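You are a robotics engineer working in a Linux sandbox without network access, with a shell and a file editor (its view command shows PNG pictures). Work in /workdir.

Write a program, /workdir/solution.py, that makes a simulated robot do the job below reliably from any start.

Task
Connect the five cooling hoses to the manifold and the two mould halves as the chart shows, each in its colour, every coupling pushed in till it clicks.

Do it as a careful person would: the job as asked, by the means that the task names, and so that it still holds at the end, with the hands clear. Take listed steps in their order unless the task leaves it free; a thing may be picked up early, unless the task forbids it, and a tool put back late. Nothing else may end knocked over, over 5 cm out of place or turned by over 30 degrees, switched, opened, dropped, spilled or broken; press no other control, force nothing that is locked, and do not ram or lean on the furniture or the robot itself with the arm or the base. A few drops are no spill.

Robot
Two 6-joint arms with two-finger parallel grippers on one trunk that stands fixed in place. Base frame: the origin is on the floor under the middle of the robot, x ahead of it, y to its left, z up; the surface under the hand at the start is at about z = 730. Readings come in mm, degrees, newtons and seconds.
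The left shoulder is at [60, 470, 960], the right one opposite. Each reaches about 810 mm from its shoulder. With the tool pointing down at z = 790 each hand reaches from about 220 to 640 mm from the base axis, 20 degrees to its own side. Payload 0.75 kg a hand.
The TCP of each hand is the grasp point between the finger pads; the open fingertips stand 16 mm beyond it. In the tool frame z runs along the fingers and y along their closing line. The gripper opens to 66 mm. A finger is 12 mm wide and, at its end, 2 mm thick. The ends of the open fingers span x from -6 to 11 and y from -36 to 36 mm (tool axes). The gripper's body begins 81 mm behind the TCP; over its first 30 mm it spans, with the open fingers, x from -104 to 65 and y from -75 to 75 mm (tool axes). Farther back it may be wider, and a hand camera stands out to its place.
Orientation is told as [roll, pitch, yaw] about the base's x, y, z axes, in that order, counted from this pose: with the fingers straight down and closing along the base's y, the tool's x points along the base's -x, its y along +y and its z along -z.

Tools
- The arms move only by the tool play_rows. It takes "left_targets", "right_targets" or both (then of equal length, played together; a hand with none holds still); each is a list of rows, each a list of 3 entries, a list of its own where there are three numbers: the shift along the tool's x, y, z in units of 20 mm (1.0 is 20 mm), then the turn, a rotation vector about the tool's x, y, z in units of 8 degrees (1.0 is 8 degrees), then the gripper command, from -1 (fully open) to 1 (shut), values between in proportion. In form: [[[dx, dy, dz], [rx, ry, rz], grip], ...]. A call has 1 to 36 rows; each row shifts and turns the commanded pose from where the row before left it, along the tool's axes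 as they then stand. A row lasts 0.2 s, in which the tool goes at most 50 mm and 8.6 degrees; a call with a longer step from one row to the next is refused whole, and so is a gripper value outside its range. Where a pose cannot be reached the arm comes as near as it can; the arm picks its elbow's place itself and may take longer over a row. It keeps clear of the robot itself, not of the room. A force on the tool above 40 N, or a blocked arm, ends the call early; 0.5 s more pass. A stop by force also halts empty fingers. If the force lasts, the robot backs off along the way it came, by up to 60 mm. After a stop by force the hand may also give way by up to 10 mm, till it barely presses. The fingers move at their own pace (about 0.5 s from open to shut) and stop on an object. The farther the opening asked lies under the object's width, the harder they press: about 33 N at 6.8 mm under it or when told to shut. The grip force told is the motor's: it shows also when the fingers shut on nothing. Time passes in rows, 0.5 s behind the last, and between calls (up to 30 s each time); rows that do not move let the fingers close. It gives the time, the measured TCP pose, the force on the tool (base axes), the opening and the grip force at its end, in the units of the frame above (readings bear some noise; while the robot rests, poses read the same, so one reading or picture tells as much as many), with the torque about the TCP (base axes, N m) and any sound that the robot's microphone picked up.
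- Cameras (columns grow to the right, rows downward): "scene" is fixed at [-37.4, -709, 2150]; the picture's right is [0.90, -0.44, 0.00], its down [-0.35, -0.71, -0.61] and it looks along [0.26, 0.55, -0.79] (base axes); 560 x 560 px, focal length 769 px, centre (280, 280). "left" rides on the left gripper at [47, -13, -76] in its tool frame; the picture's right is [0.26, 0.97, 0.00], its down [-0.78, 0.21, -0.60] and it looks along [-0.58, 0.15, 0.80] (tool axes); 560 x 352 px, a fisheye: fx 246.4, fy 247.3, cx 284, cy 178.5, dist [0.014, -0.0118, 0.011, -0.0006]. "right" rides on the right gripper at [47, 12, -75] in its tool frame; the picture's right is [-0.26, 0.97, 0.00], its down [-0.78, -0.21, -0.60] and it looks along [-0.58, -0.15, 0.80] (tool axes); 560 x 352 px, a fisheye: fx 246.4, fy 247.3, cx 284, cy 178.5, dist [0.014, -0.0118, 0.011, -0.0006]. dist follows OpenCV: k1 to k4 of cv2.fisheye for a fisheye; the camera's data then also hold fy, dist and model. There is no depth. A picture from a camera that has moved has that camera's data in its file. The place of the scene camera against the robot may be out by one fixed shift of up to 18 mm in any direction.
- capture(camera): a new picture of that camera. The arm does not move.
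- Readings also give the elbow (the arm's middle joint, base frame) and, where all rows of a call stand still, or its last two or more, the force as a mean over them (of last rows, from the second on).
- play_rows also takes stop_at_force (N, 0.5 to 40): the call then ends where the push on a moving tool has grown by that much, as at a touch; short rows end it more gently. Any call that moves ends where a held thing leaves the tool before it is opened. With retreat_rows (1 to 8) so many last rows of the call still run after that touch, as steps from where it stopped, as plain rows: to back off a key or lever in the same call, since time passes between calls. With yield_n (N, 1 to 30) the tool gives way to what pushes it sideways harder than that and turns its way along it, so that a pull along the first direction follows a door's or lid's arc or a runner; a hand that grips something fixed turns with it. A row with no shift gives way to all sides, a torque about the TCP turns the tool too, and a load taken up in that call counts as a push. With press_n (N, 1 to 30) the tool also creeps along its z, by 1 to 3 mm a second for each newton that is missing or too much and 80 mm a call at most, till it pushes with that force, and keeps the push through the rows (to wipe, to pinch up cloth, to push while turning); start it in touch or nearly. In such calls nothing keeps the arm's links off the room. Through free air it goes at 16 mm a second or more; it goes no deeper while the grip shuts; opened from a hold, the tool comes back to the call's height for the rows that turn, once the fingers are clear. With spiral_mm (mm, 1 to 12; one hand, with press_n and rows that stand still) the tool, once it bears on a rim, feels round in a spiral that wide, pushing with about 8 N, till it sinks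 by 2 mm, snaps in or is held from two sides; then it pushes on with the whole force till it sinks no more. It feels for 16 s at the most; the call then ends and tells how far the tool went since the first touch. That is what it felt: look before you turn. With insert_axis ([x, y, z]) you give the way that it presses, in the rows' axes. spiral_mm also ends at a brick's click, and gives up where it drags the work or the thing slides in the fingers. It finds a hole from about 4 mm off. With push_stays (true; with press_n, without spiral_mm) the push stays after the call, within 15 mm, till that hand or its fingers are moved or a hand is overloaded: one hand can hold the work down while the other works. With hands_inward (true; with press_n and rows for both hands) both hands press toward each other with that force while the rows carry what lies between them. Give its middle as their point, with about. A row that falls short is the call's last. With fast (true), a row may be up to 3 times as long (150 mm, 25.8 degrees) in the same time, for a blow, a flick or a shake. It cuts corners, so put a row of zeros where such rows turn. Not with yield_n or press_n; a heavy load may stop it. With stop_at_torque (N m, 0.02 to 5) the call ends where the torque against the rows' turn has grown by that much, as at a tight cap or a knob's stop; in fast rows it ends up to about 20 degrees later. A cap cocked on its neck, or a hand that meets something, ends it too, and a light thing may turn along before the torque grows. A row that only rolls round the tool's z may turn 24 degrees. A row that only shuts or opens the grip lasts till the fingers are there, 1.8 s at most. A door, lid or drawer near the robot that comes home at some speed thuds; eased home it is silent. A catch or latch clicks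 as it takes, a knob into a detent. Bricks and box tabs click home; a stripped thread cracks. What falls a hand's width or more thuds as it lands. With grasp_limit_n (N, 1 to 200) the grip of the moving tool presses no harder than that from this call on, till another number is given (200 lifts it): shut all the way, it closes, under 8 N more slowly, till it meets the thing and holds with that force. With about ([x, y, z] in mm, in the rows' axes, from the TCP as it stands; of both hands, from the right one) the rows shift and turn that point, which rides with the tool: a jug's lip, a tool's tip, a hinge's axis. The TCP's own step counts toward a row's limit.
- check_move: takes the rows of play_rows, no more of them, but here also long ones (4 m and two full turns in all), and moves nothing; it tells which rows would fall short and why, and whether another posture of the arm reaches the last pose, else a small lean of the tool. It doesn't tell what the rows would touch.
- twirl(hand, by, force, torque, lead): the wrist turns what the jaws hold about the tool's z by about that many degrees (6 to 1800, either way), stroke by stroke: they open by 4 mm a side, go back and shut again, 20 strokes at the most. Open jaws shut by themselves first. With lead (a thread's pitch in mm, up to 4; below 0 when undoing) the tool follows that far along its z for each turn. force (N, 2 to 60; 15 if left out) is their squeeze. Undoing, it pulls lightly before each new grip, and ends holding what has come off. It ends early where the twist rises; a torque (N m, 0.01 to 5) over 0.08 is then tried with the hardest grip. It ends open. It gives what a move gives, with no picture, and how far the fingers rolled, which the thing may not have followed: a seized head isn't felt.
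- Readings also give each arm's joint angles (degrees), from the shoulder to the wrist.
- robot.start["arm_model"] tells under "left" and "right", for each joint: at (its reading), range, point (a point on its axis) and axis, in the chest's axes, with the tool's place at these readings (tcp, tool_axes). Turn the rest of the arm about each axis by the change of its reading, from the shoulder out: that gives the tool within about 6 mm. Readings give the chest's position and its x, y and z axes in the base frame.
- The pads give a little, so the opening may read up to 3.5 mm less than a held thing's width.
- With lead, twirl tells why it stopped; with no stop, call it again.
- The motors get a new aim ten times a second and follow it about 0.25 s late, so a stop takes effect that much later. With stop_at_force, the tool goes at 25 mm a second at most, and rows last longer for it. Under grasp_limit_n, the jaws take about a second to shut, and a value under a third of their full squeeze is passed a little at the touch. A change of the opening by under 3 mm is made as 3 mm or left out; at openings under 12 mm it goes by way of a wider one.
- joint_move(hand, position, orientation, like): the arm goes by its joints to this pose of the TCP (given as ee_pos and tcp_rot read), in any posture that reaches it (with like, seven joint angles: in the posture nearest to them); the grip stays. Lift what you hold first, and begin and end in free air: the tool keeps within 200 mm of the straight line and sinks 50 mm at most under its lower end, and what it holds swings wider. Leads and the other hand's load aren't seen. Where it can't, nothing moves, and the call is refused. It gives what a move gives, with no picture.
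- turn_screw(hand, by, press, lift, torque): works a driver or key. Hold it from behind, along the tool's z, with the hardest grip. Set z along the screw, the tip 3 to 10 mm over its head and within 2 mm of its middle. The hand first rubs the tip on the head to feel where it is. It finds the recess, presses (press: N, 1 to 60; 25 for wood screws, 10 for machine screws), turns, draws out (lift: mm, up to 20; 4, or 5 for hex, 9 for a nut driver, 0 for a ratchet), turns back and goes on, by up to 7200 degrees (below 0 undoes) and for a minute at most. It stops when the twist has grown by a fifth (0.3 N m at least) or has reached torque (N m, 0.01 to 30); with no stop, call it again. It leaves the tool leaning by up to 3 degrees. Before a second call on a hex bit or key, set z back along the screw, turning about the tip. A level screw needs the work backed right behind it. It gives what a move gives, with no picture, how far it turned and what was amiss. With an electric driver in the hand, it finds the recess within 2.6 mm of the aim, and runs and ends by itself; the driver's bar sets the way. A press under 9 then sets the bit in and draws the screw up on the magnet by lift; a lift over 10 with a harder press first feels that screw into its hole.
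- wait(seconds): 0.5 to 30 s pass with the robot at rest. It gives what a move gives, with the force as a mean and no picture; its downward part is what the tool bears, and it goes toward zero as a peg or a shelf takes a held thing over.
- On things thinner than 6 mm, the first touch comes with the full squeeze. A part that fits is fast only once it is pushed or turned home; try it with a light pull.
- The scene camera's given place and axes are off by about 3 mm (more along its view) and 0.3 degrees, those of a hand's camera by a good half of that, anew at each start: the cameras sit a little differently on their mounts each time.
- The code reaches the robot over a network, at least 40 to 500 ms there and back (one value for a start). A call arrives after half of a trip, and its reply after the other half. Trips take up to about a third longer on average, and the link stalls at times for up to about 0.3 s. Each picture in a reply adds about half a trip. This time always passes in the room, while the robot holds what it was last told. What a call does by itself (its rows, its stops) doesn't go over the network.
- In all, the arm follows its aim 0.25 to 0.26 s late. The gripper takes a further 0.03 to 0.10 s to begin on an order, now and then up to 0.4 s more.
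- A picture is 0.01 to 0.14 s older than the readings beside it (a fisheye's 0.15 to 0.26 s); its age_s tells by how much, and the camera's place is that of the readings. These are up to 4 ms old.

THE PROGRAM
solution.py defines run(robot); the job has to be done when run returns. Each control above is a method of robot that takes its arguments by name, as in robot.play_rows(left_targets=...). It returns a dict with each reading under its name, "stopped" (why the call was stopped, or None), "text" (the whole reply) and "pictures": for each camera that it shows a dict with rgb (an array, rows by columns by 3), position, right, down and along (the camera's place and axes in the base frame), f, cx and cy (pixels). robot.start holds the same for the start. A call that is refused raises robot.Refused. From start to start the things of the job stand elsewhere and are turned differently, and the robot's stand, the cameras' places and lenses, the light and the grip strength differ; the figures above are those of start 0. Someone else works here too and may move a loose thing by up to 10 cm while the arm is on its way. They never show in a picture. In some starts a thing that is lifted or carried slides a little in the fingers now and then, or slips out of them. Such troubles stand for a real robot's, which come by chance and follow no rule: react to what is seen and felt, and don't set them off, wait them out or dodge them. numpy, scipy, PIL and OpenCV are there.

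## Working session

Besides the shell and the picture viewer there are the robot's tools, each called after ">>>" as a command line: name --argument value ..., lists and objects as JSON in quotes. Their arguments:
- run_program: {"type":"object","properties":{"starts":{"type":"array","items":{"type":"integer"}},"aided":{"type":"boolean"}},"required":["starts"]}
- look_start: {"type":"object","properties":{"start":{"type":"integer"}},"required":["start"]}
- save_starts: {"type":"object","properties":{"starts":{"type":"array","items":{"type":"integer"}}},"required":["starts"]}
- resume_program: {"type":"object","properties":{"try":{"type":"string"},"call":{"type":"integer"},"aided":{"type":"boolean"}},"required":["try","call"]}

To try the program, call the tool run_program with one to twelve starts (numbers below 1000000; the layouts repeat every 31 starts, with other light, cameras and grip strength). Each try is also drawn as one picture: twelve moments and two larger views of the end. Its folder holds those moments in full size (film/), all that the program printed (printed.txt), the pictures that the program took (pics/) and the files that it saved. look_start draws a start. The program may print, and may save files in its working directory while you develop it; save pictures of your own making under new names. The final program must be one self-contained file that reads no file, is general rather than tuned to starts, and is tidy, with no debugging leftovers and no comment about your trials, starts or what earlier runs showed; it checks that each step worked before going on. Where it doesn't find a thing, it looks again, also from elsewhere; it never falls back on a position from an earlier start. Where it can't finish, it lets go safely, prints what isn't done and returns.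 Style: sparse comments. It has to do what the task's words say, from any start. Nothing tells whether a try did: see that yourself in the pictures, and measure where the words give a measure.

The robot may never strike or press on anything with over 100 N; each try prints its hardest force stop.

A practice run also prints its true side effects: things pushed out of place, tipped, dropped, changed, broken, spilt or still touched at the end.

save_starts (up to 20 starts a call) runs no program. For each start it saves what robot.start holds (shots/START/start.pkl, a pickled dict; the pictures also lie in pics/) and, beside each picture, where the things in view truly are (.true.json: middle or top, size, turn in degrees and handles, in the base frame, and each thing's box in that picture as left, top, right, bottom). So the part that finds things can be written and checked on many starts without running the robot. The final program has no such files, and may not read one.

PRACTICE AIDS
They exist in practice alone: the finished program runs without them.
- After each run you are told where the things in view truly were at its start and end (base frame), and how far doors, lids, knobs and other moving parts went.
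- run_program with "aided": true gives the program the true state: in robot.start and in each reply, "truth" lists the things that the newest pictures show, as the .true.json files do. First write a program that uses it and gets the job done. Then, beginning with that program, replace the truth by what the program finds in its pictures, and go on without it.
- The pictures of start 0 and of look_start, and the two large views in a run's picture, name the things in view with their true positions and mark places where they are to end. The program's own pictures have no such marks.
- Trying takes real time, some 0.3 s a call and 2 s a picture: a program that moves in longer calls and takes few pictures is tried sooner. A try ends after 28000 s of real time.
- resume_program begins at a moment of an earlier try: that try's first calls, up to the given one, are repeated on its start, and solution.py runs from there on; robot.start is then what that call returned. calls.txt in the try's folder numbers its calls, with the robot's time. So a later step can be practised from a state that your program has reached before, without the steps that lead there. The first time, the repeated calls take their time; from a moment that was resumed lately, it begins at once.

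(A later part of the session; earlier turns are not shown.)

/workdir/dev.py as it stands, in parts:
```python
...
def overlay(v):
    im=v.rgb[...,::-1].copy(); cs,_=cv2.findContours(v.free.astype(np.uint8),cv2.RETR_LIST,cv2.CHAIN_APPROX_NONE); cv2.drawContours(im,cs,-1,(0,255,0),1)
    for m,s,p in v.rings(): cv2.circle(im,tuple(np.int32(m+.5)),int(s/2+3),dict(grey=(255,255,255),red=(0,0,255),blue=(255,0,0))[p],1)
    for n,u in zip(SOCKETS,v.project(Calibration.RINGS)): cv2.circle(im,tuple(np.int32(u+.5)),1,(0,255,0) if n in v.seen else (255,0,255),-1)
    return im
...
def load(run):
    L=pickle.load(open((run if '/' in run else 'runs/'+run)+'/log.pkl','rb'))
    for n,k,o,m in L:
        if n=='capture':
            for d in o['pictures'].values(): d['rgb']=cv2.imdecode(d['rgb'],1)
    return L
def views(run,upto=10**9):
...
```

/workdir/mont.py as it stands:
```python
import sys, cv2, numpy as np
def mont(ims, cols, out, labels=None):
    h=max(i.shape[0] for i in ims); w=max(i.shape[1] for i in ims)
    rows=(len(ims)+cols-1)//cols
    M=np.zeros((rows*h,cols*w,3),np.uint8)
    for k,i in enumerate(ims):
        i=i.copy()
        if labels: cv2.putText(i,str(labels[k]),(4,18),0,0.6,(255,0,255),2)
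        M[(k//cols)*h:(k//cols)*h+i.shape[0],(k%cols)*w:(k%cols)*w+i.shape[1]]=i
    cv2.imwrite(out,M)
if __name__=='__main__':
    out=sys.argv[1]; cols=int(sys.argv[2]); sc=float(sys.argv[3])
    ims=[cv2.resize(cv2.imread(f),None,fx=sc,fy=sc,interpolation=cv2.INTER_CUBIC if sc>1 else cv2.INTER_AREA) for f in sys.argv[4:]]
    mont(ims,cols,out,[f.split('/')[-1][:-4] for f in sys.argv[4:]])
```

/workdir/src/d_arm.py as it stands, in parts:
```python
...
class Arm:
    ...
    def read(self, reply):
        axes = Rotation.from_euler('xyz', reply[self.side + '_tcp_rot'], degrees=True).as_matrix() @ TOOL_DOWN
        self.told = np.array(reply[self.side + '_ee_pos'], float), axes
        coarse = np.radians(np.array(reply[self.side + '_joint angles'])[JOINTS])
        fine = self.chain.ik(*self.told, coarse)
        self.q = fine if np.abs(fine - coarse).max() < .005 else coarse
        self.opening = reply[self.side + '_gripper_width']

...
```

```bash
cd /workdir && ls -la . src runs | head -100 && cat mk.sh && cat src/a_geo.py src/b_view.py
```

```text
.:
total 100
drwxr-xr-x 10 agent agent  4096 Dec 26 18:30 .
drwxr-xr-x 22 root  root   4096 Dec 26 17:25 ..
drwxr-xr-x  2 agent agent  4096 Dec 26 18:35 __pycache__
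-rw-r--r--  1 agent agent  2518 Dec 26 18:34 dev.py
-rw-r--r--  1 agent agent    97 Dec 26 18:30 mk.sh
-rw-r--r--  1 agent agent   561 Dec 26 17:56 mkres.py
-rw-r--r--  1 agent agent   734 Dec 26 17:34 mont.py
drwxr-xr-x  2 agent agent  4096 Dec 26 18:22 old
drwxr-xr-x  2 agent agent  4096 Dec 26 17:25 pics
drwxr-xr-x 17 agent agent  4096 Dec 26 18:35 runs
-rw-r--r--  1 agent agent   463 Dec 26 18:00 sh.sh
drwxr-xr-x 42 agent agent  4096 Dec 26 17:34 shots
-rw-r--r--  1 agent agent 26555 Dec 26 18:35 solution.py
drwxr-xr-x  2 agent agent  4096 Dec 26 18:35 src
drwxr-xr-x  3 agent agent  4096 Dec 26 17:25 start0
-rw-r--r--  1 agent agent  1428 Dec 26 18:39 t1.py
-rw-r--r--  1 agent agent  1135 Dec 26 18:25 t2.py
-rw-r--r--  1 agent agent  2519 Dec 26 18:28 t3.py
drwxr-xr-x  2 agent agent  4096 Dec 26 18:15 v

runs:
total 68
drwxr-xr-x 17 agent agent 4096 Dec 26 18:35 .
drwxr-xr-x 10 agent agent 4096 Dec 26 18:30 ..
drwxr-xr-x  4 agent agent 4096 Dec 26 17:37 003_start1
drwxr-xr-x  4 agent agent 4096 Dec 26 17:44 004_start3
drwxr-xr-x  4 agent agent 4096 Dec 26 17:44 004_start4
drwxr-xr-x  4 agent agent 4096 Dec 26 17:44 004_start7
drwxr-xr-x  4 agent agent 4096 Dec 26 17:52 005_start1
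drwxr-xr-x  4 agent agent 4096 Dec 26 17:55 006_start1
drwxr-xr-x  4 agent agent 4096 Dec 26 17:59 007_start1
drwxr-xr-x  4 agent agent 4096 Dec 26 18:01 008_start1
drwxr-xr-x  4 agent agent 4096 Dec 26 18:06 009_start4
drwxr-xr-x  4 agent agent 4096 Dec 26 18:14 010_start1
drwxr-xr-x  4 agent agent 4096 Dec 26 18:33 011_start0
drwxr-xr-x  4 agent agent 4096 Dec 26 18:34 011_start22
drwxr-xr-x  4 agent agent 4096 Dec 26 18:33 011_start7
drwxr-xr-x  4 agent agent 4096 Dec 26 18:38 012_start22
drwxr-xr-x  4 agent agent 4096 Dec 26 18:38 012_start7

src:
total 52
drwxr-xr-x  2 agent agent 4096 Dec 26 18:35 .
drwxr-xr-x 10 agent agent 4096 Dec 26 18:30 ..
-rw-r--r--  1 agent agent 6789 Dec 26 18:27 a_geo.py
-rw-r--r--  1 agent agent 4964 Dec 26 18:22 b_view.py
-rw-r--r--  1 agent agent 6006 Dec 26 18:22 c_cal.py
-rw-r--r--  1 agent agent 6094 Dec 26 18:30 d_arm.py
-rw-r--r--  1 agent agent 1423 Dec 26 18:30 y_log.py
-rw-r--r--  1 agent agent 2065 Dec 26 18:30 z_e1.py
-rw-r--r--  1 agent agent 1279 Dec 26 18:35 z_e2.py
cd /workdir; cat src/[a-w]_*.py src/y_log.py $1 > solution.py; python3 -m py_compile solution.py
"""Connects the five cooling hoses of the cup mould as its chart shows.

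Lengths are in mm. Unless told otherwise, places are in the mould's frame: the origin is on the
table under socket A, x runs into the sockets, y to the left along their row and z up.
"""
from dataclasses import dataclass, replace
from itertools import combinations, product

import cv2
import numpy as np
from scipy import ndimage as ndi
from scipy.spatial import cKDTree
from scipy.spatial.transform import Rotation

SIDES = ('left', 'right')
AHEAD, LEFT, UP = np.eye(3)
TOOL_DOWN = np.diag([-1., 1., -1.])
JOINTS = [0, 1, 3, 4, 5, 6]
TABLE_HEIGHT = 730.

CHART = (('blue', 'A', '1'), ('red', 'B', '3'), ('blue', '2', 'C'), ('red', '4', 'F'), ('yellow', 'D', 'E'))
COLOURS = ('red', 'blue', 'yellow')
HOSE_LENGTH = {'red': 420., 'blue': 420., 'yellow': 250.}
HOSE_RADIUS = 4.
SLEEVE_RADIUS = 8.
HALF_COUPLING = 24.
SEATED = 13.

SOCKET_HEIGHT = 46.
RING_RADIUS = 10.
SOCKETS = {name: np.array([0., -along, SOCKET_HEIGHT])
           for name, along in zip('AB1234CDEF', (0, 44, 146, 190, 234, 278, 368, 412, 456, 500))}
SOCKET_PAINT = ['grey'] * 2 + ['blue'] * 2 + ['red'] * 2 + ['grey'] * 4
BLOCKS = (('grey', (1, -87, 0), (106, 43, 86)), ('blue', (1, -212, 0), (60, -113, 86)),
          ('red', (1, -311, 0), (60, -212, 86)), ('grey', (1, -530, 0), (106, -338, 86)),
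          ('grey', (35, -500, 86), (100, -368, 122)))

# Sections of a finger: tool z, half width along x, inner and outer face beyond the half opening.
FINGER = np.array([(16, 6, 0, 2), (0, 12, 1, 7), (-20, 19, 2, 15), (-35, 24, 3, 21),
                   (-50, 27, 4, 24), (-62, 22, 4, 24), (-77, 21, 4, 24)], float)
HELD_POINT = np.array([0., 0., 11.])


# ---------------------------------------------------------------- geometry

def norm(v):
    return np.linalg.norm(v, axis=-1)


def unit(v):
    return v / (norm(v)[..., None] + 1e-12)


def cross(a, b):
    return np.stack([a[..., 1] * b[..., 2] - a[..., 2] * b[..., 1],
                     a[..., 2] * b[..., 0] - a[..., 0] * b[..., 2],
                     a[..., 0] * b[..., 1] - a[..., 1] * b[..., 0]], -1)


def rot(w):
    return cv2.Rodrigues(np.asarray(w, float))[0]


def rotvec(R):
    return Rotation.from_matrix(R).as_rotvec()


def heading(yaw, rise=0.):
    yaw, rise = np.broadcast_arrays(np.radians(yaw), np.radians(rise))
    return np.stack([np.cos(yaw) * np.cos(rise), np.sin(yaw) * np.cos(rise), np.sin(rise)], -1)


def yaw_of(v):
    return np.degrees(np.arctan2(v[..., 1], v[..., 0]))


def rise_of(v):
    return np.degrees(np.arcsin(np.clip(unit(v)[..., 2], -1, 1)))


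def wrap(degrees):
    return (degrees + 180) % 360 - 180


def ramp(v, low, high):
    return np.clip((v - low) / (high - low), 0, 1)


def box_distance(points, low, high):
    outside = np.maximum(np.subtract(low, points), points - np.asarray(high))
    return norm(np.maximum(outside, 0)) + np.minimum(outside.max(-1), 0)


def block_distance(points):
    return np.min([box_distance(points, low, high) for _, low, high in BLOCKS], 0)


def finger_points(opening, sections=FINGER):
    """Outline points in the tool frame, by finger and section."""
    return np.array([[[(x, side * (opening / 2 + y), z) for x in np.linspace(-half, half, 5) for y in (inner, outer)]
                      for z, half, inner, outer in sections] for side in (-1, 1)])


def tool_frame(pose):
    """The TCP's place and axes for a pose: x, y, z of the held point, then yaw, pitch and roll."""
    yaw, pitch, roll = np.radians(pose[3:])
    R = rot(UP * yaw) @ rot(AHEAD * roll) @ rot(-LEFT * pitch) @ TOOL_DOWN
    return pose[:3] - R @ HELD_POINT, R


def pose_of(p, R):
    yaw, roll, nod = Rotation.from_matrix(R @ TOOL_DOWN).as_euler('ZXY', degrees=True)
    return np.r_[p + R @ HELD_POINT, yaw, -nod, roll]


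def moved(pose, shift):
    return pose + np.r_[shift, 0, 0, 0]


class Chain:
    """Kinematics of one arm in the base frame, from the robot's own description."""

    def __init__(self, model, chest):
        self.at = np.radians(np.array(model['at'])[JOINTS])
        self.limits = np.radians(np.array(model['range'])[JOINTS].T + [[4], [-4]])
        self.points = np.array(model['point'])[JOINTS] + chest
        self.axes = unit(np.array(model['axis'])[JOINTS])
        self.p = np.array(model['tcp']) + chest
        self.R = Rotation.from_matrix(np.array(model['tool_axes']).T).as_matrix()
        self.shoulder, elbow, wrist = self.points[[1, 2, 4]]
        self.links = norm(elbow - self.shoulder), norm(wrist - elbow)
        self.wrist = (wrist - self.p) @ self.R
        self.arm_at = self._arm_angles(wrist - self.shoulder)
        basis = np.array([self.axes[3], self.axes[4], cross(self.axes[3], self.axes[4])]).T
        self.basis = Rotation.from_matrix(basis).as_matrix()
        self.wrist_at = np.arctan2(-self.axes[5] @ self.basis[:, 2], self.axes[5] @ self.basis[:, 0])

    def frames(self, q):
        R, t, axes, points = np.eye(3), np.zeros(3), [], []
        for a, c, turn in zip(self.axes, self.points, q - self.at):
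            axes.append(R @ a)
            points.append(R @ c + t)
            Ri = rot(a * turn)
            t = t + R @ (c - Ri @ c)
            R = R @ Ri
        return R @ self.p + t, R @ self.R, np.array(axes), np.array(points)

    def fk(self, q):
        return self.frames(q)[:2]

    def _arm_angles(self, d):
        upper, fore = self.links
        reach = np.clip(norm(d), 100, upper + fore - 3)
        lift = np.arctan2(d[2], np.hypot(*d[:2])) + np.arccos((upper ** 2 + reach ** 2 - fore ** 2) / (2 * upper * reach))
        bend = np.arccos((reach ** 2 - upper ** 2 - fore ** 2) / (2 * upper * fore))
        return np.array([np.arctan2(d[1], d[0]) * self.axes[0, 2], -lift, bend])

    def spare_reach(self, p, R):
        return sum(self.links) - norm(p + R @ self.wrist - self.shoulder)

    def ik(self, p, R, like=None):
        """Joints for a pose, or as near as the arm reaches, with the wrist nearest to like."""
        turns = self._arm_angles(p + R @ self.wrist - self.shoulder) - self.arm_at
        upper = rot(self.axes[0] * turns[0]) @ rot(self.axes[1] * (turns[1] + turns[2]))
        M = self.basis.T @ upper.T @ R @ self.R.T @ self.basis @ rot(LEFT * self.wrist_at)
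        wrist = np.array([np.arctan2(M[1, 0], -M[2, 0]), np.arccos(np.clip(M[0, 0], -1, 1)), np.arctan2(M[0, 1], M[0, 2])])
        both = self.at[3:] + [wrist, wrist * [1, -1, 1] + [np.pi, 0, np.pi]] - LEFT * self.wrist_at
        near = np.zeros(3) if like is None else like[3:]
        both = near + (both - near + np.pi) % (2 * np.pi) - np.pi
        return np.r_[self.at[:3] + turns, both[np.abs(both - near)[:, 0].argmin()]]

    def within_limits(self, q):
        return bool(np.all((self.limits[0] <= q) & (q <= self.limits[1])))


# ---------------------------------------------------------------- pictures

class View:
    """A hand camera's picture, its colour maps and where it was taken."""

    def __init__(self, data, tool, opening):
        self.f = np.array([data['f'], data.get('fy', data['f'])], float)
        self.c = np.array([data['cx'], data['cy']], float)
        self.k = data['dist']
        axes = Rotation.from_matrix(np.array([data['right'], data['down'], data['along']]).T).as_matrix()
        self.mount = (data['position'] - tool[0]) @ tool[1], tool[1].T @ axes
        self.p, self.R = self.mount
        height, width = data['rgb'].shape[:2]
        self.grid = np.dstack(np.meshgrid(np.arange(width), np.arange(height)))
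        self.free = self._free_of_fingers(opening)
        self._colour_maps(data['rgb'])

    def _bend(self, t):
        t2, k = t * t, self.k
        return 1 + t2 * (k[0] + t2 * (k[1] + t2 * (k[2] + t2 * k[3])))

    def pixels(self, Q):
        r = np.hypot(Q[..., 0], Q[..., 1]) + 1e-9
        t = np.minimum(np.arctan2(r, Q[..., 2]), 1.6)
        return Q[..., :2] * (t * self._bend(t) / r)[..., None] * self.f + self.c

    def project(self, points):
        return self.pixels((points - self.p) @ self.R)

    def rays(self, uv):
        x = (uv - self.c) / self.f
        t = r = norm(x) + 1e-9
        for _ in range(3):
            t = r / self._bend(t)
        return np.concatenate([x * (np.sin(t) / r)[..., None], np.cos(t)[..., None]], -1) @ self.R.T

    def on_level(self, uv, height):
        d = self.rays(uv)
        return self.p + d * ((height - self.p[2]) / np.minimum(d[..., 2:], -1e-3))

    def _free_of_fingers(self, opening):
        hidden = (norm((self.grid - self.c) / self.f) > 1.09).astype(np.uint8)
        for finger in np.round(self.project(finger_points(opening))).astype(np.int32):
            for a, b in zip(finger, finger[1:]):
                cv2.fillConvexPoly(hidden, cv2.convexHull(np.vstack([a, b])), 1)
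        return cv2.dilate(hidden, cv2.getStructuringElement(cv2.MORPH_ELLIPSE, (11, 11))) == 0

    def _colour_maps(self, rgb):
        """How red, blue, yellow and brass each pixel is, with the greys balanced."""
        image = cv2.GaussianBlur(rgb.astype(np.float32), (0, 0), .6)
        some = image[::3, ::3][self.free[::3, ::3]]
        grey = some[(some.max(1) < 245) & (some.min(1) > 50) & (some.min(1) > .72 * some.max(1))]
        if len(grey) > 200:
            image *= 1 / np.median(grey / grey.mean(1, keepdims=True), 0)
        r, g, b = cv2.split(image)
        self.light = np.maximum(np.maximum(r, g), b)
        scale = self.light + 25
        hue = (g - b) / np.maximum(r - b, 8)
        warm = ramp((r - b) / scale, .1, .42) * ramp(hue, 1.7, 1.3)
        golden = ramp(hue, .25, .5)
        lemon = ramp(hue, .72, .9)
        blue = ramp((b - r) / scale, .12, .42) * ramp((b - g) / scale, 0, .1)
        self.maps = np.dstack([warm * (1 - golden), blue, warm * golden * lemon, warm * golden * (1 - lemon)])
        self.gold = (np.minimum(r, g) - b) / scale

    def rings(self):
        """Brass rings in the picture: middle, long diameter and the paint around them."""
        contours, tree = cv2.findContours((self.gold > .2).astype(np.uint8), cv2.RETR_CCOMP, cv2.CHAIN_APPROX_NONE)
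        ellipses = [fitted_ellipse(c) for c in contours]
        found = []
        for ellipse, (_, _, _, parent) in zip(ellipses, tree[0] if contours else ()):
            if ellipse is None or (parent >= 0 and ellipses[parent] is not None):
                continue
            middle, axes = ellipse
            if parent >= 0:
                axes = axes * 1.9
            turns = heading(np.arange(0, 360, 30))[:, :2] @ axes
            inside, rim = sample(self.light, middle[None])[0], sample(self.light, middle + .75 * turns)
            if inside > .75 * np.percentile(rim, 70) or np.mean(sample(self.gold, middle + .75 * turns) > .12) < .7:
                continue
            red, blue = np.mean(sample(self.maps, middle + 1.45 * turns) > .5, 0)[:2]
            paint = 'grey' if max(red, blue) < .4 else 'red' if red > blue else 'blue'
            found.append((middle, 2 * norm(axes).max(), paint))
        return found


def fitted_ellipse(contour):
    if len(contour) < 20:
        return None
    middle, (short, long), turn = cv2.fitEllipse(contour)
    if short < 3 or short < .35 * long or abs(cv2.contourArea(contour) / (np.pi * short * long / 4) - 1) > .06:
        return None
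    return np.array(middle), heading([turn, turn + 90])[:, :2] * [[short / 2 + .4], [long / 2 + .4]]


def sample(image, uv):
    """Bilinear values of an image at pixels; zero outside it."""
    flat = uv.reshape(-1, 2).astype(np.float32)
    padded = np.pad(flat, ((0, -len(flat) % 256), (0, 0))).reshape(-1, 256, 2)
    values = cv2.remap(image, padded, None, cv2.INTER_LINEAR)
    return values.reshape(-1, *image.shape[2:])[:len(flat)].reshape(uv.shape[:-1] + image.shape[2:])
```

```bash
cd /workdir && cat src/c_cal.py src/d_arm.py src/y_log.py
```

```text
# ---------------------------------------------------------------- where the arms truly are

class Calibration:
    """Kalman filter on the socket rings for the mould's place and each arm's errors.

    An arm has lasting joint offsets, offsets that fade as its posture changes, and a camera mount.
    """
    LASTING = np.radians([1, 1, 1, 2.5, 2.5, 4])
    FADING = np.radians([.2, .3, .3, .4, .4, .5])
    MOUNT = np.r_[np.radians([.15] * 3), [1.2] * 3]
    RINGS = np.array(list(SOCKETS.values()))

    def __init__(self, chains):
        self.chains = chains
        self.x = np.zeros(40)
        self.x[2] = TABLE_HEIGHT
        self.P = np.diag(np.r_[60, 60, 4, np.radians(4), np.tile(np.r_[self.LASTING, self.FADING, self.MOUNT], 2)] ** 2)
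        self.found = False
        self.seen_at = {side: chains[side].at for side in SIDES}
        self.sightings = dict.fromkeys(SIDES, 0)

    @staticmethod
    def part(side, which):
        first = 4 + 18 * SIDES.index(side) + 6 * which
        return np.arange(first, first + 6)

    def kept(self, side, q):
        return np.exp(-np.abs(q - self.seen_at[side]).max() / np.radians(20))

    def offsets(self, side, q, x=None):
        x = self.x if x is None else x
        return x[self.part(side, 0)] + x[self.part(side, 1)] * self.kept(side, q)

    def to_base(self, p, R):
        turn = rot(UP * self.x[3])
        return p @ turn.T + self.x[:3], turn @ R

    def tool(self, side, q, x=None):
        x = self.x if x is None else x
        p, R = self.chains[side].fk(q + self.offsets(side, q, x))
        turn = rot(UP * x[3])
        return (p - x[:3]) @ turn, turn.T @ R

    def place(self, view, side, q, x=None):
        x = self.x if x is None else x
        p, R = view.tool = self.tool(side, q, x)
        mount = x[self.part(side, 2)]
        view.p, view.R = p + R @ (view.mount[0] + mount[3:]), R @ rot(mount[:3]) @ view.mount[1]
        return view

    def observe(self, view, side, q):
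        """Learns from the rings in a picture and places it. Gives the sockets seen."""
        fading, keep = self.part(side, 1), .9 * self.kept(side, q)
        self.x[fading] *= keep
        self.P[fading] *= keep
        self.P[:, fading] *= keep
        self.P[fading, fading] += (1 - keep ** 2) * self.FADING ** 2
        self.seen_at[side] = q
        rings, pairs = view.rings(), {}
        if self.found or self._first_guess(self.place(view, side, q), rings):
            x = self.x
            for _ in range(4):
                pixels, H = self._linearise(view, side, q, x)
                pixels = pixels + H @ (self.x - x)
                pairs = self._match(view, rings, pixels, H)
                if not pairs:
                    break
                H = H[list(pairs)].reshape(-1, len(x))
                gain = self.P @ H.T @ np.linalg.inv(H @ self.P @ H.T + np.eye(len(H)) * .7 ** 2)
                x = self.x + gain @ np.ravel([rings[i][0] - pixels[j] for j, i in pairs.items()])
            if pairs:
                self.x, self.P = x, self.P - gain @ H @ self.P
                self.P = (self.P + self.P.T) / 2
                self.found = True
                self.sightings[side] += len(pairs) > 1
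        self.place(view, side, q)
        return [list(SOCKETS)[j] for j in pairs]

    def _first_guess(self, view, rings):
        """Places the mould roughly by two rings on the same half of the manifold."""
        for a, b in combinations(rings, 2):
            if a[2] == b[2] != 'grey':
                p, q = view.on_level(np.array([a[0], b[0]]), SOCKET_HEIGHT)
                if abs(abs(p[1] - q[1]) - 44) < 14 and abs(p[0] - q[0]) < 20:
                    self.x[:2] += ((p + q) / 2 - self.RINGS[SOCKET_PAINT.index(a[2])] + 22 * LEFT)[:2]
                    return True
        return False

    def _linearise(self, view, side, q, x):
        H = np.zeros((len(self.RINGS), 2, len(x)))
        pixels = self.place(view, side, q, x).project(self.RINGS)
        for i in np.r_[0:4, self.part(side, 0), self.part(side, 2)]:
            H[..., i] = (self.place(view, side, q, x + 1e-4 * np.eye(len(x))[i]).project(self.RINGS) - pixels) / 1e-4
        H[..., self.part(side, 1)] = H[..., self.part(side, 0)]
        self.place(view, side, q, x)
        return pixels, H

    def _match(self, view, rings, pixels, H):
        """The jointly most likely pairing of sockets with rings, if it is clearly the best."""
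        size = 2 * RING_RADIUS * view.f[0] / norm(self.RINGS - view.p)
        allowed = [(j, i) for j, paint in enumerate(SOCKET_PAINT) for i, ring in enumerate(rings)
                   if ring[2] == paint and .75 < ring[1] / size[j] < 1.45]
        H = H.reshape(-1, len(self.x))
        options = {}
        for seed in allowed:
            mean, cov = pixels.ravel().copy(), H @ self.P @ H.T + np.eye(len(H)) * .8 ** 2
            pairs, gain, left = {}, 0., [seed]
            while left:
                misses = [rings[i][0] - mean[2 * j:2 * j + 2] for j, i in left]
                spreads = [cov[2 * j:2 * j + 2, 2 * j:2 * j + 2] for j, _ in left]
                costs = [miss @ np.linalg.solve(S, miss) for miss, S in zip(misses, spreads)]
                n = int(np.argmin(costs))
                if costs[n] > 20:
                    break
                j, pairs[left[n][0]] = left[n]
                gain += 11 - costs[n] / 2 - np.log(np.linalg.det(spreads[n])) / 2
                K = cov[:, 2 * j:2 * j + 2] @ np.linalg.inv(spreads[n])
                mean, cov = mean + K @ misses[n], cov - K @ cov[2 * j:2 * j + 2]
                left = [(j, i) for j, i in allowed if j not in pairs and i not in pairs.values()]
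            options[frozenset(pairs.items())] = gain
        ranked = sorted(options, key=options.get, reverse=True)
        if not ranked or options[ranked[0]] < 5:
            return {}
        rivals = [options[other] for other in ranked[1:] if not other & ranked[0]]
        return {} if rivals and rivals[0] > options[ranked[0]] - 4 else dict(ranked[0])


# ---------------------------------------------------------------- moving the arms

class Setback(Exception):
    """A step did not work and has to be planned anew."""


class Arm:
    """One arm. Its aim leads the joints by their friction, their sag and any wanted push."""
    FRICTION = np.radians([.16, .44, .36, .24, .18, .32])
    STIFFNESS = np.array([100, 250, 230, 40, 130, 35.])

    def __init__(self, side, calibration, reply):
        self.side, self.calibration, self.chain = side, calibration, calibration.chains[side]
        self.grip = -1.
        self.read(reply)
        self.reset_aim()

    def read(self, reply):
        axes = Rotation.from_euler('xyz', reply[self.side + '_tcp_rot'], degrees=True).as_matrix() @ TOOL_DOWN
        self.told = np.array(reply[self.side + '_ee_pos'], float), axes
        coarse = np.radians(np.array(reply[self.side + '_joint angles'])[JOINTS])
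        fine = self.chain.ik(*self.told, coarse)
        self.q = fine if np.abs(fine - coarse).max() < .005 else coarse
        self.opening = reply[self.side + '_gripper_width']

    def reset_aim(self):
        self.aim, self.goal = self.q, self.q
        self.sag, self.lean = np.zeros(6), np.zeros(6)

    def pose(self):
        return pose_of(*self.calibration.tool(self.side, self.q))

    def joints(self, pose, like=None):
        """The joint readings at which the tool truly has this pose."""
        p, R = self.calibration.to_base(*tool_frame(pose))
        q = self.chain.ik(p, R, like)
        return q - self.calibration.offsets(self.side, q)

    def spare_reach(self, pose):
        return self.chain.spare_reach(*self.calibration.to_base(*tool_frame(pose)))

    def path(self, poses, start=None, q=None):
        """Joints along straight lines through the poses."""
        q = self.q if q is None else q
        if start is None:
            start = self.pose()
            start[3] = poses[0][3] + wrap(start[3] - poses[0][3])
        path = []
        for a, b in zip([start, *poses], poses):
            for t in np.linspace(0, 1, int(max(norm(b[:3] - a[:3]) / 18, np.abs(b - a)[3:].max() / 5)) + 2)[1:]:
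                q = self.joints(a + t * (b - a), q)
                path.append(q)
        return path

    def give(self, force):
        """How far the joints yield to a force with which the held point pushes."""
        p, R, axes, points = self.chain.frames(self.q)
        return cross(axes, p + R @ HELD_POINT - points) @ force / 1000 / self.STIFFNESS

    def rows(self, path, force):
        rows, last, give = [], self.q, self.give(force)
        for q in path:
            self.goal = np.clip(q, *self.chain.limits)
            going = np.abs(self.goal - last) > np.radians(.04)
            self.lean = np.where(going, np.sign(self.goal - last), self.lean)
            last = np.where(going, self.goal, last)
            rows += self._rows_to(self.goal + self.sag + self.lean * self.FRICTION + give)
        return rows

    def _rows_to(self, aim):
        (a, A), (b, B) = self.chain.fk(self.aim), self.chain.fk(aim)
        turn = np.degrees(rotvec(A.T @ B))
        if norm(b - a) > 42 or norm(turn) > 8 or np.abs(aim - self.aim).max() > np.radians(12):
            return self._rows_to((self.aim + aim) / 2) + self._rows_to(aim)
        self.aim = aim
        return [[((b - a) @ A / 20).tolist(), (turn / 8).tolist(), self.grip]]

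    def still(self, count):
        return [[[0, 0, 0], [0, 0, 0], self.grip]] * count

    def learn_sag(self):
        self.sag = np.clip(self.aim - self.q - self.lean * self.FRICTION, -.15, .15)


class Rig:
    """The robot with both arms and their cameras."""

    def __init__(self, robot):
        self.robot = robot
        chest = np.array(robot.start['chest position'])
        self.calibration = Calibration({side: Chain(robot.start['arm_model'][side], chest) for side in SIDES})
        self.arms = [Arm(side, self.calibration, robot.start) for side in SIDES]
        self.clicked = False

    def other(self, arm):
        return self.arms[arm is self.arms[0]]

    def _send(self, rows):
        length = max(map(len, rows.values()))
        rows = {arm.side + '_targets': own + arm.still(length - len(own)) for arm, own in rows.items()}
        for first in range(0, length, 36):
            try:
                reply = self.robot.play_rows(**{name: own[first:first + 36] for name, own in rows.items()})
                stopped = reply['stopped']
            except self.robot.Refused as refusal:
                reply, stopped = self.robot.wait(seconds=.5), str(refusal)
            self.clicked |= any(sound in str(reply.get('heard')) for sound in ('snap', 'click'))
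            for arm in self.arms:
                arm.read(reply)
                if stopped and arm.side + '_targets' in rows:
                    arm.reset_aim()
            if stopped:
                raise Setback(stopped)

    def play(self, paths, force=np.zeros(3), free=True, rest=1):
        """Plays paths of joints for one arm or both; free says that nothing is being touched."""
        self._send({arm: arm.rows(path, force) + arm.still(rest) for arm, path in paths.items()})
        for arm in paths if free else ():
            arm.learn_sag()

    def move(self, arm, *poses, **how):
        self.play({arm: arm.path(poses)}, **how)

    def swing(self, poses):
        """Takes hands to poses by the joints' shortest way, high over the table."""
        self.play({arm: list(np.linspace(arm.q, arm.joints(pose), 3)[1:]) for arm, pose in poses.items()}, rest=2)

    def settle(self, arm, pose, within=1., tries=3):
        for _ in range(tries):
            if norm(arm.pose()[:3] - pose[:3]) < within:
                return
            self.move(arm, pose)

    def jaws(self, arm, opening):
        arm.grip = float(np.clip(1 - opening / 33, -1, 1))
        self._send({arm: arm.still(1)})

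    def look(self, arm):
        view = View(self.robot.capture(camera=arm.side)['pictures'][arm.side], arm.told, arm.opening)
        view.sockets = self.calibration.observe(view, arm.side, arm.q)
        return view


# ---- development only
import pickle, sys, time, traceback
np.set_printoptions(linewidth=200, suppress=True, precision=1)
LOG = []; OUT = []; STATE = {}
def pr(*a):
    if not OUT: OUT.append(open('out.txt', 'w'))
    print(STATE.get('n', 0), *a, file=OUT[0], flush=True)
class Spy:
    def __init__(s, robot): s.r = robot; s.start = robot.start; s.Refused = robot.Refused; LOG.append(('start', {}, robot.start, {})); STATE['truth'] = robot.start.get('truth')
    def __getattr__(s, name):
        def f(**k):
            o = getattr(s.r, name)(**k); STATE['n'] = STATE.get('n', 0) + 1
            rig = STATE['rig']
            if 'truth' in o and name == 'capture': STATE['truth'] = o['truth']
            o2 = dict(o); o2.pop('text', None)
            if name == 'capture':
                o2['pictures'] = {c: {**d, 'rgb': cv2.imencode('.png', d['rgb'])[1]} for c, d in o['pictures'].items()}
            elif o['stopped'] or o.get('heard'): pr('   **', o['stopped'], o.get('heard'))
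            STATE['reply'] = o if name != 'capture' else STATE.get('reply')
            LOG.append((name, k if name == 'capture' else {n: len(v) if isinstance(v, list) else v for n, v in k.items()}, o2,
                        dict(tag=STATE.get('tag'), arms={a.side: dict(lean=a.lean, goal=a.goal, aim=a.aim, sag=a.sag) for a in rig.arms})))
            return o
        return f
def save(): pickle.dump(LOG, open('log.pkl', 'wb'))
```

```bash
cd /workdir && cat dev.py src/z_e1.py; ls old v | head -150
```

```text
import glob,pickle,sys,time
for f in sorted(glob.glob('/workdir/src/[a-w]_*.py')): exec(compile(open(f).read(),f,'exec'))
from mont import mont
np.set_printoptions(linewidth=200,suppress=True,precision=1)
def told(o,h): return np.array(o[h+'_ee_pos']),Rotation.from_euler('xyz',o[h+'_tcp_rot'],degrees=True).as_matrix()@TOOL_DOWN
def old_views(run):
    L=pickle.load(open(run+'/log.pkl','rb')); st=L[0][2]
    K={h:Chain(st['arm_model'][h],np.array(st['chest position'])) for h in SIDES}; cal=Calibration(K); out=[]
    for e in L:
        n,k,o=e[:3]
        if n!='capture': last=o; continue
        h=k['camera']
        if h=='scene': continue
        q=K[h].ik(*told(last,h),np.radians(np.array(last[h+'_joint angles'])[JOINTS]))
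        v=View(o['pictures'][h],told(last,h),last[h+'_gripper_width']); v.rgb=o['pictures'][h]['rgb']; v.side=h; v.q=q; v.truth=o.get('truth')
        v.before=cal.place(v,h,q).project(cal.RINGS)
        v.seen=cal.observe(v,h,q); out.append(v)
    return cal,out
def overlay(v):
    im=v.rgb[...,::-1].copy(); cs,_=cv2.findContours(v.free.astype(np.uint8),cv2.RETR_LIST,cv2.CHAIN_APPROX_NONE); cv2.drawContours(im,cs,-1,(0,255,0),1)
    for m,s,p in v.rings(): cv2.circle(im,tuple(np.int32(m+.5)),int(s/2+3),dict(grey=(255,255,255),red=(0,0,255),blue=(255,0,0))[p],1)
    for n,u in zip(SOCKETS,v.project(Calibration.RINGS)): cv2.circle(im,tuple(np.int32(u+.5)),1,(0,255,0) if n in v.seen else (255,0,255),-1)
    return im
def mapim(v):
    return np.clip(v.maps@np.array([[0,0,255],[255,60,0],[0,255,255],[0,160,0]],np.float32),0,255).astype(np.uint8)
def load(run):
    L=pickle.load(open((run if '/' in run else 'runs/'+run)+'/log.pkl','rb'))
    for n,k,o,m in L:
        if n=='capture':
            for d in o['pictures'].values(): d['rgb']=cv2.imdecode(d['rgb'],1)
    return L
def views(run,upto=10**9):
    L=load(run); st=L[0][2]
    cal=Calibration({h:Chain(st['arm_model'][h],np.array(st['chest position'])) for h in SIDES}); arms={h:Arm(h,cal,st) for h in SIDES}; out=[]
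    for i,(n,k,o,m) in enumerate(L[:upto]):
        if n!='capture':
            for a in arms.values(): a.read(o)
            continue
        a=arms[k['camera']]; d=o['pictures'][a.side]
        v=View(d,a.told,a.opening); v.rgb=d['rgb']; v.side=a.side; v.q=a.q; v.truth=o.get('truth'); v.call=i; v.meta=m; v.tag=m['tag']; v.lean=m['arms'][a.side]['lean']
        v.before=cal.place(v,a.side,a.q).project(cal.RINGS); v.sockets=v.seen=cal.observe(v,a.side,a.q); out.append(v)
    return cal,out
SURVEY = np.array([[(-238, -190, 185, -20, 20, 0), (-104, -570, 185, 20, -26, 0)],
                   [(-60, -105, 185, -10, 0, -18), (-95, -475, 185, -5, -25, 20)],
                   [(-96, -20, 185, -5, -25, -15), (-236, -378, 185, 0, 27, 5)],
                   [(-237, -125, 185, -20, 10, 10), (-238, -470, 185, 32, 27, 0)]], float)
def run(robot):
    rig = STATE['rig'] = Rig(Spy(robot)); L, R = rig.arms
    try:
        for x, y in ((350, 220), (300, 100), (400, 320)):
            rig.swing({L: np.array([x, y, 210, 0, 5, 0.]), R: np.array([330, -300, 210, 0, 5, 0.])})
            v = rig.look(L); pr(v.sockets, rig.calibration.x[:4])
            if rig.calibration.found: break
        for n, stop in enumerate([*SURVEY, *SURVEY]):
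            STATE['tag'] = 'survey%d' % (n // 4)
            rig.swing({L: stop[0], R: stop[1]})
            for a, p in zip(rig.arms, stop):
                e = a.pose() - p; v = rig.look(a); pr(a.side, e, a.pose() - p, ''.join(v.sockets))
        STATE['tag'] = 'hover'
        cal = rig.calibration
        T = [t for t in STATE['truth'] if t['name'].endswith('coupling')] + [t for t in robot.start['truth'] if t['name'].endswith('coupling')]
        for a, sg in ((L, 1), (R, -1)):
            rig.swing({L: np.array([-200, 30, 220, 0, 0, 0.]), R: np.array([-200, -650, 220, 0, 0, 0.])}); done = []
            rig.jaws(a, 30)
            for t in T:
                c = np.array(t['centre']) - cal.x[:3]
                if sg * (c[1] + 250) < 40 or c[0] > -80 or any(norm(c - d) < 5 for d in done) or len(done) > 1: continue
                p = np.r_[c + [0, 0, 70], 90 * sg, 22, 0]
                if a.spare_reach(p) < 15: continue
                done.append(c)
                rig.move(a, moved(p, [0, 0, 60]), p, rest=2); e = a.pose() - p; rig.look(a)
                p = moved(p, [0, 0, -30]); es = []
                for i in range(3): rig.move(a, p); es.append((a.pose() - p)[:3])
                rig.look(a); pr('hover', a.side, e, *es)
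                rig.move(a, moved(p, [0, 0, 90]))
    finally: save()
old:
a_geo_old.py
base0.py
base1.py
e1.py
e2.py
e3.py
e4.py
e5.py
e6.py
st.py
st2.py
st3.py
st4.py
st5.py
st6.py
st7.py
st8.py
st9.py
x_old.py

v:
a.png
b.png
sc0.png
sc1.png
sc2.png
```

```bash
cd /workdir && cat mont.py; cat > t1.py <<'E'
exec(open('dev.py').read())
cal,V=views('011_start0')
print([(v.tag,v.side,v.call) for v in V])
S=[v for v in V if v.tag=='survey1']
ims=[overlay(v) for v in S]
im=np.vstack([np.hstack(ims[i:i+2]) for i in range(0,8,2)])
cv2.imwrite('v/a.png',im)
L=load('011_start0')
import json
print(json.dumps(L[0][2]['truth'],indent=None)[:5000])
print(L[0][2]['pictures'].keys(), {k:v for k,v in L[0][2]['pictures']['scene'].items() if k!='rgb'})
E
python3 t1.py
```

```text
import sys, cv2, numpy as np
def mont(ims, cols, out, labels=None):
    h=max(i.shape[0] for i in ims); w=max(i.shape[1] for i in ims)
    rows=(len(ims)+cols-1)//cols
    M=np.zeros((rows*h,cols*w,3),np.uint8)
    for k,i in enumerate(ims):
        i=i.copy()
        if labels: cv2.putText(i,str(labels[k]),(4,18),0,0.6,(255,0,255),2)
        M[(k//cols)*h:(k//cols)*h+i.shape[0],(k%cols)*w:(k%cols)*w+i.shape[1]]=i
    cv2.imwrite(out,M)
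if __name__=='__main__':
    out=sys.argv[1]; cols=int(sys.argv[2]); sc=float(sys.argv[3])
    ims=[cv2.resize(cv2.imread(f),None,fx=sc,fy=sc,interpolation=cv2.INTER_CUBIC if sc>1 else cv2.INTER_AREA) for f in sys.argv[4:]]
    mont(ims,cols,out,[f.split('/')[-1][:-4] for f in sys.argv[4:]])
[(None, 'left', 2), ('survey0', 'left', 4), ('survey0', 'right', 5), ('survey0', 'left', 7), ('survey0', 'right', 8), ('survey0', 'left', 10), ('survey0', 'right', 11), ('survey0', 'left', 13), ('survey0', 'right', 14), ('survey1', 'left', 16), ('survey1', 'right', 17), ('survey1', 'left', 19), ('survey1', 'right', 20), ('survey1', 'left', 22), ('survey1', 'right', 23), ('survey1', 'left', 25), ('survey1', 'right', 26), ('hover', 'left', 30), ('hover', 'left', 34), ('hover', 'left', 37), ('hover', 'left', 41), ('hover', 'right', 46), ('hover', 'right', 50)]
[{"name": "blue hose", "centre": [287.0, 231.0, 734.0], "corners": [[286.0, 21.0, 738.0], [290.0, 441.0, 738.0], [290.0, 441.0, 738.0], [286.0, 21.0, 738.0]], "top_z": 738.0}, {"name": "blue hose coupling", "centre": [290.0, 465.0, 738.0], "size": [16.0, 16.0, 48.0], "yaw": 179.0, "tilt": 90, "foot_top_z": [728.0, 748.0]}, {"name": "blue hose coupling", "centre": [286.0, -3.0, 738.0], "size": [16.0, 16.0, 48.0], "yaw": 0.0, "tilt": 90, "foot_top_z": [728.0, 748.0]}, {"name": "blue hose", "centre": [311.0, 121.0, 734.0], "corners": [[311.0, -89.0, 738.0], [315.0, 331.0, 738.0], [315.0, 331.0, 738.0], [311.0, -89.0, 738.0]], "top_z": 738.0}, {"name": "blue hose coupling", "centre": [315.0, 355.0, 738.0], "size": [16.0, 16.0, 48.0], "yaw": 180.0, "tilt": 90, "foot_top_z": [728.0, 748.0]}, {"name": "blue hose coupling", "centre": [311.0, -113.0, 738.0], "size": [16.0, 16.0, 48.0], "yaw": 0.0, "tilt": 90, "foot_top_z": [728.0, 748.0]},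 {"name": "red hose", "centre": [404.0, 266.0, 735.0], "corners": [[465.0, 466.0, 738.0], [465.0, 466.0, 738.0], [367.0, 60.0, 738.0], [367.0, 60.0, 738.0]], "top_z": 738.0}, {"name": "red hose coupling", "centre": [474.0, 488.0, 738.0], "size": [16.0, 16.0, 48.0], "yaw": 157.0, "tilt": 90, "foot_top_z": [728.0, 748.0]}, {"name": "red hose coupling", "centre": [364.0, 36.0, 738.0], "size": [16.0, 16.0, 48.0], "yaw": -8.0, "tilt": 90, "foot_top_z": [728.0, 748.0]}, {"name": "red hose", "centre": [489.0, 193.0, 741.0], "corners": [[641.0, 283.0, 783.0], [574.0, 279.0, 748.0], [427.0, 17.0, 737.0], [427.0, 17.0, 737.0]], "top_z": 783.0}, {"name": "red hose coupling", "centre": [662.0, 286.0, 795.0], "size": [16.0, 16.0, 48.0], "yaw": 94.0, "tilt": 120, "foot_top_z": [775.0, 815.0]}, {"name": "red hose coupling", "centre": [429.0, -7.0, 738.0], "size": [16.0, 16.0, 48.0], "yaw": 4.0, "tilt": 93, "foot_top_z": [727.0, 749.0]}, {"name": "yellow hose", "centre": [411.0, 174.0, 741.0], "corners": [[463.0, 60.0, 738.0], [361.0, 288.0, 738.0], [361.0, 288.0, 738.0], [463.0, 60.0, 738.0]], "top_z": 744.0}, {"name": "yellow hose coupling", "centre": [351.0, 310.0, 738.0], "size": [16.0, 16.0, 48.0], "yaw": -155.0, "tilt": 90, "foot_top_z": [727.0, 749.0]}, {"name": "yellow hose coupling", "centre": [472.0, 38.0, 738.0], "size": [16.0, 16.0, 48.0], "yaw": 23.0, "tilt": 90, "foot_top_z": [727.0, 749.0]}, {"name": "green riser block", "centre": [320.0, -345.0, 755.0], "size": [40.0, 56.0, 50.0], "yaw": -90.0, "tilt": 0, "foot_top_z": [730.0, 780.0]}]
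dict_keys(['scene', 'right', 'left']) {'position': array([ -37.4, -709. , 2150. ]), 'right': array([ 0.9, -0.4,  0. ]), 'down': array([-0.3, -0.7, -0.6]), 'along': array([ 0.3,  0.5, -0.8]), 'f': 769.3, 'cx': 280.0, 'cy': 280.0, 'age_s': 0.087}
```

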